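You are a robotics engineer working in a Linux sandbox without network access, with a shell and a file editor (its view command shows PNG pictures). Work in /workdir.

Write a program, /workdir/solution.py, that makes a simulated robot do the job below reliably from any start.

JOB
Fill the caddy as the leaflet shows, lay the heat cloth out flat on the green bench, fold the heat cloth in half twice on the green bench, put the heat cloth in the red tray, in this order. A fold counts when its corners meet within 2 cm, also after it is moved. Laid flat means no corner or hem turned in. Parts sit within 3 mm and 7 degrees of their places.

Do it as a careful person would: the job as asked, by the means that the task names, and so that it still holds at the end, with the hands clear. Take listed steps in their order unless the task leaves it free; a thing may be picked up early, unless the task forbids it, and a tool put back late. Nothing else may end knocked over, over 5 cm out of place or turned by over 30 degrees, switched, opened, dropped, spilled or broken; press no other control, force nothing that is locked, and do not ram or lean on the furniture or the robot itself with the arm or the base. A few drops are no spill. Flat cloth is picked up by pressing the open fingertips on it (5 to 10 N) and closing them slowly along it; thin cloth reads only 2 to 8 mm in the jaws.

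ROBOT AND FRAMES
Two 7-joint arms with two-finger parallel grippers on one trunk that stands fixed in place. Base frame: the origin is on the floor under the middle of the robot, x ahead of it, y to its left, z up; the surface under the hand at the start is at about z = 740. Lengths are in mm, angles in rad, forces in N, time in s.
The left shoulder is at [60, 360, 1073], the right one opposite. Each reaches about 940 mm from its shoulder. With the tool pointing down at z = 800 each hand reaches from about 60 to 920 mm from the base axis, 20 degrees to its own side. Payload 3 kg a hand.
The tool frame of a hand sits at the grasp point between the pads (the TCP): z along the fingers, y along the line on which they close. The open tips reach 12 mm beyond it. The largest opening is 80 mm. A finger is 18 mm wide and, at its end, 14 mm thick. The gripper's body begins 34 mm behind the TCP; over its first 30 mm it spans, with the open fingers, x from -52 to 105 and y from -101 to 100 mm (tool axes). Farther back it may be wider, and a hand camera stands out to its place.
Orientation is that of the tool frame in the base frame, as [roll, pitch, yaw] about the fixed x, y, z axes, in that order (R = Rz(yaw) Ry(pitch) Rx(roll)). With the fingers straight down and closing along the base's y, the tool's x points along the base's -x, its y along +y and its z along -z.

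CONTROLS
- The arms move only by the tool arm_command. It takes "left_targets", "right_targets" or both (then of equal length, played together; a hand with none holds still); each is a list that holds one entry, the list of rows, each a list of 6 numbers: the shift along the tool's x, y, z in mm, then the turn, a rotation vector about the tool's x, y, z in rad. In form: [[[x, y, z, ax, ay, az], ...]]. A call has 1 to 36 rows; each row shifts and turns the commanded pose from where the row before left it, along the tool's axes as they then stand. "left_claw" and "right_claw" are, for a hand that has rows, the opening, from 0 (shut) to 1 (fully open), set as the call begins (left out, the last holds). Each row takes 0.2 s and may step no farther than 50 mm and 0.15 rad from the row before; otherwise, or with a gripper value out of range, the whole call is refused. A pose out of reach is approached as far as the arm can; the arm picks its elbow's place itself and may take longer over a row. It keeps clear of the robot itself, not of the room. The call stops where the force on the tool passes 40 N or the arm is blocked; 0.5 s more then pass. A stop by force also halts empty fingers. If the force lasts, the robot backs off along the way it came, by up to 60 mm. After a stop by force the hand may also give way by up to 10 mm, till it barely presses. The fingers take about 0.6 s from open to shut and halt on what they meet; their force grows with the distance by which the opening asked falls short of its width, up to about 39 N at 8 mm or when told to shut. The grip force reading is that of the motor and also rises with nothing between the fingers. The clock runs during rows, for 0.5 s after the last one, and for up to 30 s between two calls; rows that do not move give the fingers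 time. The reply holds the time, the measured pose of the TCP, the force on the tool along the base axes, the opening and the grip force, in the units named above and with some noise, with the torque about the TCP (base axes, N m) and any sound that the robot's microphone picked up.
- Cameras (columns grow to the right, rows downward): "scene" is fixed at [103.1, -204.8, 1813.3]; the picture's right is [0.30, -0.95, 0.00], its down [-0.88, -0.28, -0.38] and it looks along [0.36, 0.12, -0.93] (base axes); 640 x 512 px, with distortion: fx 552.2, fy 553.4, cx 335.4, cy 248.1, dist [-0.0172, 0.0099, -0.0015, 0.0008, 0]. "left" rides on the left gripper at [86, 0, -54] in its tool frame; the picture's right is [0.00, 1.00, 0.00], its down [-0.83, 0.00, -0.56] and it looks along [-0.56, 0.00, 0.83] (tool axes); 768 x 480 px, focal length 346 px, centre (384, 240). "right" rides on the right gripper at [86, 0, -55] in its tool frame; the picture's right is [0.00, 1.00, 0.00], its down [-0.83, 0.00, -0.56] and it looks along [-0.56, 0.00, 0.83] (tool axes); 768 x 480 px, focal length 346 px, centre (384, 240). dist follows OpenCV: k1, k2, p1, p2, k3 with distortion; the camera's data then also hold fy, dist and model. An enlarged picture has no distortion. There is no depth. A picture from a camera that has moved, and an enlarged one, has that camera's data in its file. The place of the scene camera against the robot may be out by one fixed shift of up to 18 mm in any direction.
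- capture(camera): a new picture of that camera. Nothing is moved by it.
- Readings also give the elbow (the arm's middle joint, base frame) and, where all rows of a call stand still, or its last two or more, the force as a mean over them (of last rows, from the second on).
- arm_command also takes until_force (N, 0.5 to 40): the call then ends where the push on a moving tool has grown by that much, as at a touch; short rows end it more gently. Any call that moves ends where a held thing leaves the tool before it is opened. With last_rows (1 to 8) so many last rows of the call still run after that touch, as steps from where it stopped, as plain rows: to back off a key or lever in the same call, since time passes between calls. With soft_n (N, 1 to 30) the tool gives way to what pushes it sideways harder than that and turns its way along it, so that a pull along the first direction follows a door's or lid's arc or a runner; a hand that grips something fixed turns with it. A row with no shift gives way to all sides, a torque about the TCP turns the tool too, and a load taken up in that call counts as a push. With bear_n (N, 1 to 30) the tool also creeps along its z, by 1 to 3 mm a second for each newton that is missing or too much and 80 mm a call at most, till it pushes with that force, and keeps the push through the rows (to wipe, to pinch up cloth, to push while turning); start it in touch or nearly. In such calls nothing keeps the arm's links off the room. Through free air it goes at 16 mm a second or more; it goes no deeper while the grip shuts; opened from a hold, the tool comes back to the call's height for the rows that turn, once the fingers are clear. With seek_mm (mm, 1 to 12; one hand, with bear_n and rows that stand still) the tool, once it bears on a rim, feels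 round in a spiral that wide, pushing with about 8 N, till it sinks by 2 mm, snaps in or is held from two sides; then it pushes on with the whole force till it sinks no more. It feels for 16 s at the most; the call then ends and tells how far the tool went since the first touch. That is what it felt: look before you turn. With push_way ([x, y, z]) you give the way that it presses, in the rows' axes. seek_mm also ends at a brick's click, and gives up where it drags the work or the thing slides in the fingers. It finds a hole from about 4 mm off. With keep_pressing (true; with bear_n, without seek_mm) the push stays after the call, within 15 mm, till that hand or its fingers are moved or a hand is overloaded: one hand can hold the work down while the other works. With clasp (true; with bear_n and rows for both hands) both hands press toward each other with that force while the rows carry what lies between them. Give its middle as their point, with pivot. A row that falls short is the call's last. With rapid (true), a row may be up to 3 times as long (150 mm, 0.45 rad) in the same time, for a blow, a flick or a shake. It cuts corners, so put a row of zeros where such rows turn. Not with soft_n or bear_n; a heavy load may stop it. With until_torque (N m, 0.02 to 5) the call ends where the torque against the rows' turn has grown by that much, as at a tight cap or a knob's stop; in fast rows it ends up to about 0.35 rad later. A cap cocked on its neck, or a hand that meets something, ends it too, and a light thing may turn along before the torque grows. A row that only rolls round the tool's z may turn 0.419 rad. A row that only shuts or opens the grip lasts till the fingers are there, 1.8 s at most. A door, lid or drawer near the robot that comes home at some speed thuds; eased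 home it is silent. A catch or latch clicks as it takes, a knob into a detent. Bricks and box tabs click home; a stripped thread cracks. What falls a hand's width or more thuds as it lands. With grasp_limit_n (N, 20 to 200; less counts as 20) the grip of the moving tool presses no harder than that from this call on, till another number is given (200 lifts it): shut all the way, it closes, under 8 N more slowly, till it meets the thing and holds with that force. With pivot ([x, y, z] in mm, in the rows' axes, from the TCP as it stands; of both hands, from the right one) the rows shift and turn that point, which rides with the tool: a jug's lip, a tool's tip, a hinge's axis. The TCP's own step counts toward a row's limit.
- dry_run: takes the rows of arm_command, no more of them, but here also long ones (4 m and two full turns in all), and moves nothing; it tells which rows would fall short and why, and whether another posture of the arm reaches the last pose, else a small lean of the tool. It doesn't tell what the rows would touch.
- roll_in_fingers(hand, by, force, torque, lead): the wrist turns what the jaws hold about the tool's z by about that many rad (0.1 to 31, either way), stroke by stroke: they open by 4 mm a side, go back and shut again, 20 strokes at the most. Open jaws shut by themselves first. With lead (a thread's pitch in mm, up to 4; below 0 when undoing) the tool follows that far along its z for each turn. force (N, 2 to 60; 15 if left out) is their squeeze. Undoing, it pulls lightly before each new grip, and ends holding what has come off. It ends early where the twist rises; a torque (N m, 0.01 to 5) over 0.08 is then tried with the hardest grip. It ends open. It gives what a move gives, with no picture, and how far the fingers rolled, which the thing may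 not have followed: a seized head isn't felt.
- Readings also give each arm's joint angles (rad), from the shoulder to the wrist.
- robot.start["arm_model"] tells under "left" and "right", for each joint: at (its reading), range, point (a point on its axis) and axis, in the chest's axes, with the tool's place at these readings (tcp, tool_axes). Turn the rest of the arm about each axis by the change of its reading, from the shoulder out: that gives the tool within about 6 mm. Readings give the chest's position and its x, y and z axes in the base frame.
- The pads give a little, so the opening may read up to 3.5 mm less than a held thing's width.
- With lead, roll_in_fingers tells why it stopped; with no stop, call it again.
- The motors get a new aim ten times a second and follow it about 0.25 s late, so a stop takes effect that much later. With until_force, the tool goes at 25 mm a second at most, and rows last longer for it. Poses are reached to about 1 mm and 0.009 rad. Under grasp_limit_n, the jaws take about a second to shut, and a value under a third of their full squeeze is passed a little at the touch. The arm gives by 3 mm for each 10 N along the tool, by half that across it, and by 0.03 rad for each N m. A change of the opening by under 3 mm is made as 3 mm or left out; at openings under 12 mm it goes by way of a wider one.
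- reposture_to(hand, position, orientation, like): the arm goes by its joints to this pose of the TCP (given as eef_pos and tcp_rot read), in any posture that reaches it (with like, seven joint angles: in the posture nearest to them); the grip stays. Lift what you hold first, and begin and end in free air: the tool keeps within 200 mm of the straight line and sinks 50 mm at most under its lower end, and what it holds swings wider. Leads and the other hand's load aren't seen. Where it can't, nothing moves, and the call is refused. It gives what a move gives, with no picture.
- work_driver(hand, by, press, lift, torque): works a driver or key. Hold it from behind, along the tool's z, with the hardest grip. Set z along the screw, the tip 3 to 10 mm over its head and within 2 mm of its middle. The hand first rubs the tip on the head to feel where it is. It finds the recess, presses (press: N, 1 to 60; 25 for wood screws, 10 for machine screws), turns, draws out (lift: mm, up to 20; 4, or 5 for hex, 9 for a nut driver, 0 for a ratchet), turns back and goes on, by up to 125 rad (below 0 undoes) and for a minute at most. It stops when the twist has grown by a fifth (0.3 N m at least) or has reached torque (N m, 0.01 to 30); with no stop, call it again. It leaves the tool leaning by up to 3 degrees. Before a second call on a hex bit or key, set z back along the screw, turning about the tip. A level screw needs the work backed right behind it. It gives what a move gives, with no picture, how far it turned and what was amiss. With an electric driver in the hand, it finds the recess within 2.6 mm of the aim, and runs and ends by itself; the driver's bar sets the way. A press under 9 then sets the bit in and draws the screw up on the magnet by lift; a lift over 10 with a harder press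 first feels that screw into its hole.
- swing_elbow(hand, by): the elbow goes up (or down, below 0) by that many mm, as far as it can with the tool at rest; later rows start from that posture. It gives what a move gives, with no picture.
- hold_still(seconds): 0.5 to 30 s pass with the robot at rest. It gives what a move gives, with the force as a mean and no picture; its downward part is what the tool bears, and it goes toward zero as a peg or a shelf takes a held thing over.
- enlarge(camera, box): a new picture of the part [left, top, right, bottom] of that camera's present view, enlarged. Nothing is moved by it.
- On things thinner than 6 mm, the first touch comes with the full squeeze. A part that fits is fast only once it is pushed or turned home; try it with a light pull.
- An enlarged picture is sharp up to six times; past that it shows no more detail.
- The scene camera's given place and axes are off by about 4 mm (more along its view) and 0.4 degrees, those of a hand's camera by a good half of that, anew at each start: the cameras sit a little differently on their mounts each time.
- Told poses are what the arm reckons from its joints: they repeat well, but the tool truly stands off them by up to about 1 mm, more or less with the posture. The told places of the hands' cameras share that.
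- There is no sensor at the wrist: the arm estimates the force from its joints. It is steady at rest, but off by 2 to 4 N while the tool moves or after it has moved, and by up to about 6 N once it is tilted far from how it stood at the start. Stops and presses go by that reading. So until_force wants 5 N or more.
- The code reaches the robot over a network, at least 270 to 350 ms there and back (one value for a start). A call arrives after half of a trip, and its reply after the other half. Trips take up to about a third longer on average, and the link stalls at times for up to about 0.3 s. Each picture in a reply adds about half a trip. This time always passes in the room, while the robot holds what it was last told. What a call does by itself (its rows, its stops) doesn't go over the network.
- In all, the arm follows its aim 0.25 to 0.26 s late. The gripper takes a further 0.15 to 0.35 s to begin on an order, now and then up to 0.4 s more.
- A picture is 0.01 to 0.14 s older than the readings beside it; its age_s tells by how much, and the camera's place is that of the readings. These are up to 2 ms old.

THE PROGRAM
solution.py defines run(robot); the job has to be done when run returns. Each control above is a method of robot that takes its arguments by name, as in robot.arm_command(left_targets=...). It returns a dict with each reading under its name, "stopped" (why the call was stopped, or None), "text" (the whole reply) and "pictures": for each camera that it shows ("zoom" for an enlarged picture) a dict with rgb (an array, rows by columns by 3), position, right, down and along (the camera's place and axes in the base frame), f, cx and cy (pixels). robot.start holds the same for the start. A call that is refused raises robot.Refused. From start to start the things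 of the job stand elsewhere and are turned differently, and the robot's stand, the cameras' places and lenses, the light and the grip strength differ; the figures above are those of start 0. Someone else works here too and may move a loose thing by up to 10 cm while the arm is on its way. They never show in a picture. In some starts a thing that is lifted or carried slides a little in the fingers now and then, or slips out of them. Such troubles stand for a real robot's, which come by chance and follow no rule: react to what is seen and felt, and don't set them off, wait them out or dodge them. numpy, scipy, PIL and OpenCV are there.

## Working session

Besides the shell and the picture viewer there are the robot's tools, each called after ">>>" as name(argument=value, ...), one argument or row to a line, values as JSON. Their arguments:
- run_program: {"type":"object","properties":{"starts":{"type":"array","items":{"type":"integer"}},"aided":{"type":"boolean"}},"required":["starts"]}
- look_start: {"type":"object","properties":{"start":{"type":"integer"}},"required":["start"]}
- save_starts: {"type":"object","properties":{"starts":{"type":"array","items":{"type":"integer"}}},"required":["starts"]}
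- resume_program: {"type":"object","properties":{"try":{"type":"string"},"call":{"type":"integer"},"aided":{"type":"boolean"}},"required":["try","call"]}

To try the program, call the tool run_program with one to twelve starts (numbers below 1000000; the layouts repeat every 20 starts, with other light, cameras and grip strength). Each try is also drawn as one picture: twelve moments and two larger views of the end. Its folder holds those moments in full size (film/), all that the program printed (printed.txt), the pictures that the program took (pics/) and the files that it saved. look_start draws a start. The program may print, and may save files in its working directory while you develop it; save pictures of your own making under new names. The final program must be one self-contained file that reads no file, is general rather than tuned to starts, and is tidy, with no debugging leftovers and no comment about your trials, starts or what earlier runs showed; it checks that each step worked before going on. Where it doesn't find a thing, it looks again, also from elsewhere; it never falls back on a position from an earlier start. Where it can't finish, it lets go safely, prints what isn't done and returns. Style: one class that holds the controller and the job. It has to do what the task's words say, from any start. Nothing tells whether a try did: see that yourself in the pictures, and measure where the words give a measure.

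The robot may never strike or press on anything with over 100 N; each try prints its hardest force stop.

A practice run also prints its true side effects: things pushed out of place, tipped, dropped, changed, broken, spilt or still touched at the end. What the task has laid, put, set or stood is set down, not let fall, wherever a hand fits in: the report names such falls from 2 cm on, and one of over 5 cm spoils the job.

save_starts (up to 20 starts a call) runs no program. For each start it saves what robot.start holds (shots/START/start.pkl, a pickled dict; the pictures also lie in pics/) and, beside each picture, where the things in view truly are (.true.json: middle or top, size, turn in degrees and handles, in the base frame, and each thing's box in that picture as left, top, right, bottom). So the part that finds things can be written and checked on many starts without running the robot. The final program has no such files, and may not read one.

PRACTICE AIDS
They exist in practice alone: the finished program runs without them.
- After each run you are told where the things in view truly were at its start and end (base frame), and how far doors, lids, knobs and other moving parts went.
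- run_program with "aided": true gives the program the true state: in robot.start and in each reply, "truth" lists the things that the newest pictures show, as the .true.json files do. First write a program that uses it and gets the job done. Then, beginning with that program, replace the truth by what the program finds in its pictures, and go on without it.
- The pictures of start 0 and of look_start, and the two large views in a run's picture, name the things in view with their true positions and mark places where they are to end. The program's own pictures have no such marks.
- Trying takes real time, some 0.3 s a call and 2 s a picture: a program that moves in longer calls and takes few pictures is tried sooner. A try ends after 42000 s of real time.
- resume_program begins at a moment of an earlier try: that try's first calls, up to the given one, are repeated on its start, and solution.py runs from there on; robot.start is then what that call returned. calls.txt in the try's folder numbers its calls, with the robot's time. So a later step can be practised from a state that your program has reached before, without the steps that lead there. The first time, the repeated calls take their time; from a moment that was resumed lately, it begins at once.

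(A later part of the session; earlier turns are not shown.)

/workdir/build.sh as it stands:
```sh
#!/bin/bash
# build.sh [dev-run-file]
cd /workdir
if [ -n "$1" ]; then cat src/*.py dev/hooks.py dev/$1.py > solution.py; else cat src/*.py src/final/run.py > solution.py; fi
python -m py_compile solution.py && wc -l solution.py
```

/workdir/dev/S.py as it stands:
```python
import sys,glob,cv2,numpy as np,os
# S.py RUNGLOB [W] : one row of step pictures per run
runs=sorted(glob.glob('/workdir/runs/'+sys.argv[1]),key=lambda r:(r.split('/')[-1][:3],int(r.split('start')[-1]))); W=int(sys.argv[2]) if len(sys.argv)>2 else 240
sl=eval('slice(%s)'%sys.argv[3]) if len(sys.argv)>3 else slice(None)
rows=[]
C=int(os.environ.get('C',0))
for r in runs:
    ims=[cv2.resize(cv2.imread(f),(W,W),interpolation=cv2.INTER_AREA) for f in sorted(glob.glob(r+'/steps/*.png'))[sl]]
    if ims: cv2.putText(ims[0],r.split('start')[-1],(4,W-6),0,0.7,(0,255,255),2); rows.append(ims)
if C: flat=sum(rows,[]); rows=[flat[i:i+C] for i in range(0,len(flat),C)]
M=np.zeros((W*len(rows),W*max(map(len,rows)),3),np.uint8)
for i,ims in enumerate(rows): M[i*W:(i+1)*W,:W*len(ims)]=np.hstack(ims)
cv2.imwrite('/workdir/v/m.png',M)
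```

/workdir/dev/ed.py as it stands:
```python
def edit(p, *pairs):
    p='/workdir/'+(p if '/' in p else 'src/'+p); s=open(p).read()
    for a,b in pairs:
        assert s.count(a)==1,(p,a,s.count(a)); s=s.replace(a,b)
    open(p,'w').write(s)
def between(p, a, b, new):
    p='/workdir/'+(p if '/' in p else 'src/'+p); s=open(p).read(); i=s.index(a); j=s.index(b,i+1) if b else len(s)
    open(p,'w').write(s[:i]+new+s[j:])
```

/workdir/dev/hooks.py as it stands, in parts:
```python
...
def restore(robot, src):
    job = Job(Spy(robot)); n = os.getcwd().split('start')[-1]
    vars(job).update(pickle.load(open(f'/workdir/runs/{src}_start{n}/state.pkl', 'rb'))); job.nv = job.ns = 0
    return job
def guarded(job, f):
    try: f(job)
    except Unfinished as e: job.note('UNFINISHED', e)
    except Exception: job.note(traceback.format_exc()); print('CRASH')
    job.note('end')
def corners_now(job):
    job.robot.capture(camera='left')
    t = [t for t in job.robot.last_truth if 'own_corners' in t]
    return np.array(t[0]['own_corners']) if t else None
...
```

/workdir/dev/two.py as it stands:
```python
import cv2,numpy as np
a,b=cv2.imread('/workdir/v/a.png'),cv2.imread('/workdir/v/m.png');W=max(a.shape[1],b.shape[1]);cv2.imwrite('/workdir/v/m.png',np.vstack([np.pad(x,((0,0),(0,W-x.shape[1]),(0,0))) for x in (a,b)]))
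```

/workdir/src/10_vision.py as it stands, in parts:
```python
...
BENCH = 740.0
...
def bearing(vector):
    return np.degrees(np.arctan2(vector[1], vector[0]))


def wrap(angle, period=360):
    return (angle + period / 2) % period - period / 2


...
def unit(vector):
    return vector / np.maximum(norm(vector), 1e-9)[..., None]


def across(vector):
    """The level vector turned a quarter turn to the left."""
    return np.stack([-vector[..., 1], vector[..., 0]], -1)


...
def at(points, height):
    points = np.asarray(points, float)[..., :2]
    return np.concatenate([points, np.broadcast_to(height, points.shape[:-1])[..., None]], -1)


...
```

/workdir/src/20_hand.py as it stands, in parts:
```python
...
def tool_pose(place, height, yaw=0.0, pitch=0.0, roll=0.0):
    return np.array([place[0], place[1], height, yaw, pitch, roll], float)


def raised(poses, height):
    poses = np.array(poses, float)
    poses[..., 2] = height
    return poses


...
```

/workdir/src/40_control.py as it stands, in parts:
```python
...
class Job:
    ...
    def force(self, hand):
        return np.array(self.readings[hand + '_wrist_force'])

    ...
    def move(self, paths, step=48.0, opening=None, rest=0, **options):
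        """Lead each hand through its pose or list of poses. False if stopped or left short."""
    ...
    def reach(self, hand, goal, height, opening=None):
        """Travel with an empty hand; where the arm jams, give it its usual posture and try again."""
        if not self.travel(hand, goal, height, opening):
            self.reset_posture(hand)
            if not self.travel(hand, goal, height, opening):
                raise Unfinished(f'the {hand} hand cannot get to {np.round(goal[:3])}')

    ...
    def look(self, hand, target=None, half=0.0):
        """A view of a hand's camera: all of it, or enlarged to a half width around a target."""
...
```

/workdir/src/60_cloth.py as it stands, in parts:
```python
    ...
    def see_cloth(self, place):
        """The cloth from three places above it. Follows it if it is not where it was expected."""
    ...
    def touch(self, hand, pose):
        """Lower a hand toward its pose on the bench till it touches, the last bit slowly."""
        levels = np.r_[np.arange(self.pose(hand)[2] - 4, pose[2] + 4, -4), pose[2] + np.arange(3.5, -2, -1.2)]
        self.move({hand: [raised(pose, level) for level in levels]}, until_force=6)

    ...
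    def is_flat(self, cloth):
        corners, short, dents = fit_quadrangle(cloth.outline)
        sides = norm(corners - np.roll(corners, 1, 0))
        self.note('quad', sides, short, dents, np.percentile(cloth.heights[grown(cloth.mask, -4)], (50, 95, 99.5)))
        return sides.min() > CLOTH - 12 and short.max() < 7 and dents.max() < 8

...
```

View /workdir/v/m.png

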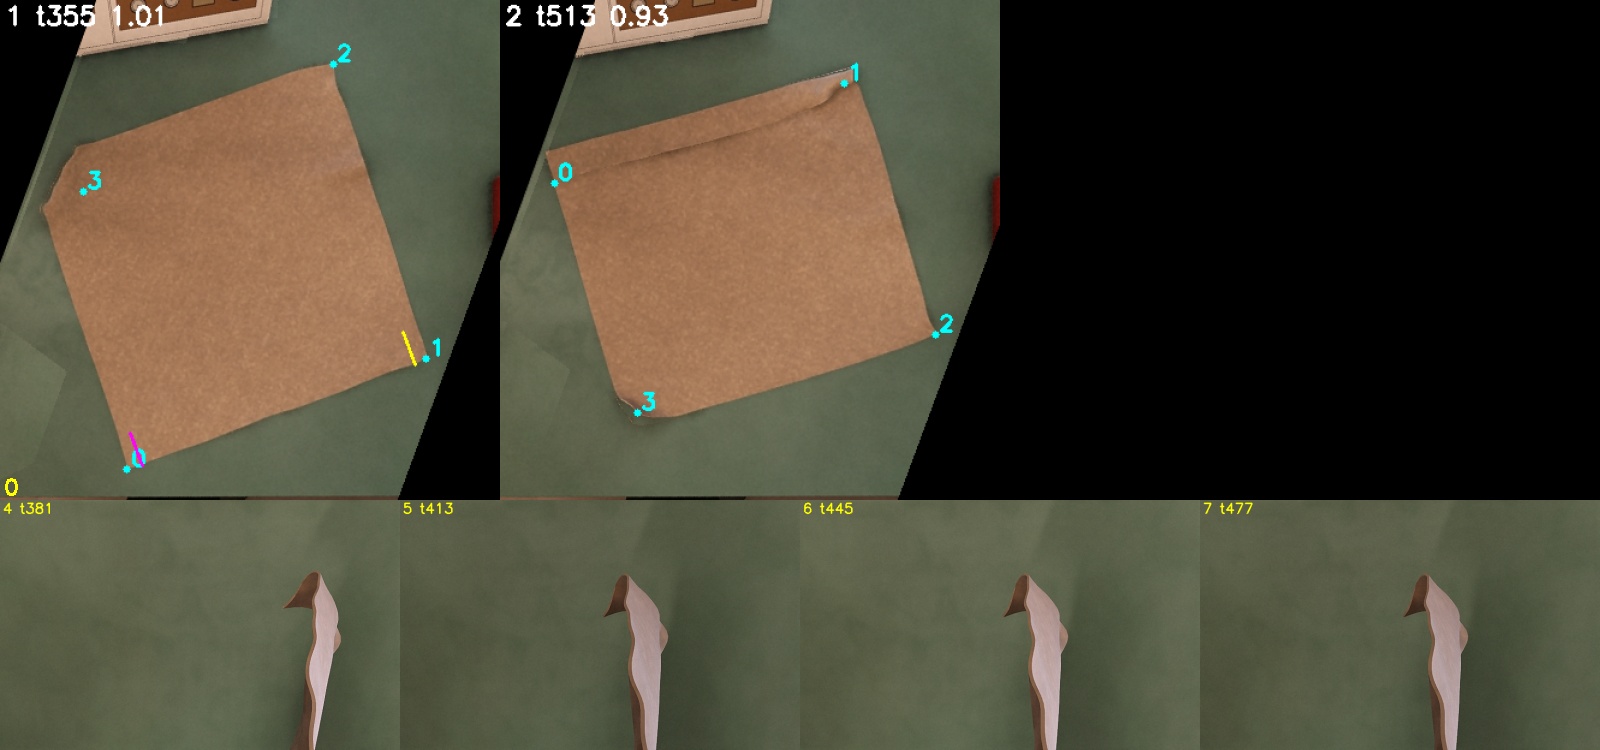

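```bash
cd /workdir
python - <<'EOF'
exec(open('/workdir/dev/ed.py').read())
between('60_cloth.py',"    def touch","        self.note('touched'",'''    def touch(self, poses, heights):
        """Lower hands over the cloth's heights to their poses on the bench, the last bit slowly."""
        def above(rises):
            return {hand: [pose + (0, 0, rise, 0, 0, 0) for rise in rises(hand)] for hand, pose in poses.items()}

        if not self.move(above(lambda hand: [8 + heights[hand]]), step=15):
            return False
        self.move(above(lambda hand: [4, 2.8, 1.8, 0.8, 0, -0.6, -1.2]), step=4, until_force=25)
        return True

    def pinch(self, poses, heights, press=7):
        """Press the open fingertips on the cloth and close them. Gives the hands that then hold it."""
        if not self.touch(poses, heights):
            return []
''')
EOF
cat > dev/run_sweep.py <<'EOF'
def sweep(job, hand, a, b, z, yaw=None, opening=0):
    pose = tool_pose(a, z, wrap(bearing(b - a), 180) if yaw is None else yaw)
    job.reach(hand, raised(pose, 830), 900, opening); job.move({hand: raised(pose, z + 6)}, step=15); job.move({hand: pose}, step=2)
    job.move({hand: np.r_[b, pose[2:]]}, step=6); job.note('swept', job.pose(hand), job.force(hand), corners_now(job).tolist()); job.look('left', at(b, BENCH), 70)
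    job.move({hand: raised(job.pose(hand), 800)}, step=10); job.note('up', corners_now(job).tolist()); job.look('left', at(b, BENCH), 70)
def body(job):
    job.square = np.array([480., -120, 20]); place = job.square[:2]
    c = corners_now(job)[:, :2]; mid = c.mean(0); out = unit(c[3] - mid)
    sweep(job, 'left', c[3] - out * 30, c[3] + out * 35, 755.0)
    out = across(unit(c[1] - c[0])); along = unit(c[1] - c[0])
    sweep(job, 'left', c[0] + along * 25 - out * 20, c[0] + along * 25 + out * 60, 754.3)
    cloth = job.see_cloth(place); job.show(cloth, None); job.is_flat(cloth)
    sweep(job, 'left', c[0] + along * 150 - out * 25, c[0] + along * 150 + out * 60, 754.3)
    sweep(job, 'left', c[0] + along * 280 - out * 25, c[0] + along * 280 + out * 50, 754.3)
    cloth = job.see_cloth(place); job.show(cloth, None); job.is_flat(cloth)
def run(robot): guarded(restore(robot, '035'), body)
EOF
./build.sh run_sweep; tail -1 runs/040_start0/calls.txt
```

```text
1674 solution.py
228 513.6 s enlarge
```

>>> resume_program(
  try="040_start0",
  call=228,
  aided=true,
)

```text
start 0: the program ran to its end; ended at 636 s after 76 calls; force stops 1, the hardest at 64 N; side effects: none; picture: runs/041_start0/film.png
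truly, at the start (base frame, mm): wooden caddy middle [434.0, 250.0, 757.0], turned 25.0 degrees; green stringer tube middle [587.0, 342.0, 797.0], turned -82.0 degrees; red stringer tube middle [608.0, 216.0, 797.0], turned -75.0 degrees; blue stringer tube middle [428.0, 53.0, 797.0], turned -102.0 degrees; black stringer tube middle [591.0, 126.0, 797.0], turned -124.0 degrees; short candle middle [283.0, 350.0, 779.0], turned -97.0 degrees; short candle middle [257.0, 141.0, 779.0], turned -62.0 degrees; candle block middle [532.0, 37.0, 765.0], turned -132.0 degrees; glue bottle middle [347.0, -111.0, 784.0], turned 85.0 degrees; heat cloth middle [491.0, -115.0, 759.0], its own corners [[451.0, -11.0, 741.0], [424.0, -156.0, 753.0], [492.0, -268.0, 753.0], [606.0, -71.0, 741.0]], 37% lying open; green bench top [570.0, -107.0, 740.0], turned 90.0 degrees; kit tray top [440.0, -485.0, 744.0], turned -90.0 degrees; red tray middle [440.0, -485.0, 755.0], turned -90.0 degrees; leaflet middle [771.0, 85.0, 873.0], turned -80.0 degrees
truly, at the end (base frame, mm): wooden caddy middle [433.0, 248.0, 757.0], turned 25.0 degrees; green stringer tube middle [478.0, 300.0, 805.0], turned -82.0 degrees; red stringer tube middle [365.0, 247.0, 805.0], turned -75.0 degrees; blue stringer tube middle [441.0, 282.0, 805.0], turned -103.0 degrees; black stringer tube middle [402.0, 265.0, 805.0], turned -124.0 degrees; short candle middle [391.0, 198.0, 787.0], turned -127.0 degrees; short candle middle [428.0, 215.0, 787.0], turned -65.0 degrees; candle block middle [463.0, 232.0, 773.0], turned -154.0 degrees; glue bottle middle [499.0, 249.0, 792.0], turned 88.0 degrees; heat cloth middle [537.0, -82.0, 741.0], its own corners [[667.0, 116.0, 746.0], [712.0, -200.0,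 755.0], [413.0, -281.0, 741.0], [341.0, 44.0, 756.0]], 99% lying open; green bench top [570.0, -107.0, 740.0], turned 90.0 degrees; kit tray top [440.0, -485.0, 744.0], turned -90.0 degrees; red tray middle [440.0, -485.0, 755.0], turned -90.0 degrees; leaflet middle [771.0, 85.0, 873.0], turned -80.0 degrees
```

```bash
cd /workdir; cut -c1-300 runs/041_start0/log.txt; python dev/S.py '041*' 500; cp v/m.png v/a.png; C=4 W=400 python dev/V.py 041_start0 1 2 3 4 8 9 10 11; python dev/two.py
```

```text
[529] swept [281.2   15.2  755.2  -33.09   0.    -0.03] [-0.1 -0.2  0.5] [[548.0, 84.0, 743.0], [652.0, -220.0, 743.0], [385.0, -312.0, 741.0], [287.0, 11.0, 741.0]]
[532] up [[548.0, 84.0, 743.0], [652.0, -220.0, 743.0], [385.0, -312.0, 741.0], [291.0, 9.0, 757.0]]
[544] swept [613.4   78.4  754.6   19.     0.4   -0.09] [-1.9  0.6  0.9] [[633.0, 100.0, 757.0], [655.0, -218.0, 743.0], [382.0, -286.0, 741.0], [320.0, 43.0, 754.0]]
[547] up [[594.0, 96.0, 747.0], [655.0, -218.0, 743.0], [382.0, -286.0, 741.0], [320.0, 43.0, 754.0]]
[559] cloth (([495.62, -93.08]), (0.933123852157943))
[568] cloth (([495.91, -92.8 ]), (0.9354338842975206))
[568] STEP 1 [[594.0, 96.0, 747.0], [655.0, -218.0, 743.0], [382.0, -286.0, 741.0], [320.0, 43.0, 754.0]] None
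[568] quad [305.24 336.92 298.35 332.8 ] [1.81 4.87 0.77 1.33] [1.81 1.78 1.49 0.8 ] [ 2.  6. 13.]
[581] swept [654.3  -39.3  754.1   18.71   0.     0.38] [-1.2  0.1  1.3] [[667.0, 116.0, 746.0], [711.0, -201.0, 755.0], [409.0, -279.0, 741.0], [341.0, 44.0, 755.0]]
[584] up [[667.0, 116.0, 746.0], [711.0, -200.0, 755.0], [409.0, -279.0, 741.0], [341.0, 44.0, 755.0]]
[595] move (['left hand out of reach, approached as far as the arm can: row 8 (row 8: the arm is stretched; short by 4.0 mm and 0.0 rad)'], [('left', ([ 653., -175.,  754.,   19.,    0.,    0.]), ([ 687., -166.,  754.,   19.,    0.,    0.]))])
[595] swept [ 652.6  -175.    754.3    18.71    0.      0.03] [-0.6  0.3 -0.3] [[667.0, 116.0, 746.0], [712.0, -200.0, 755.0], [413.0, -281.0, 741.0], [341.0, 44.0, 756.0]]
[597] up [[667.0, 116.0, 746.0], [712.0, -200.0, 755.0], [413.0, -281.0, 741.0], [341.0, 44.0, 756.0]]
[609] cloth (([534.68, -85.48]), (1.0104740587695134))
[618] cloth (([536.99, -80.98]), (1.0347939623507805))
[627] cloth (([537.18, -80.75]), (1.0348370064279155))
[636] cloth (([537.1 , -80.91]), (1.0351670110192837))
[636] STEP 2 [[667.0, 116.0, 746.0], [712.0, -200.0, 755.0], [413.0, -281.0, 741.0], [341.0, 44.0, 756.0]] None
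[636] quad [342.43 334.89 329.01 333.29] [ 1.24  5.   10.68  0.81] [1.89 1.97 3.65 0.81] [ 1.  4. 11.]
[636] end
```

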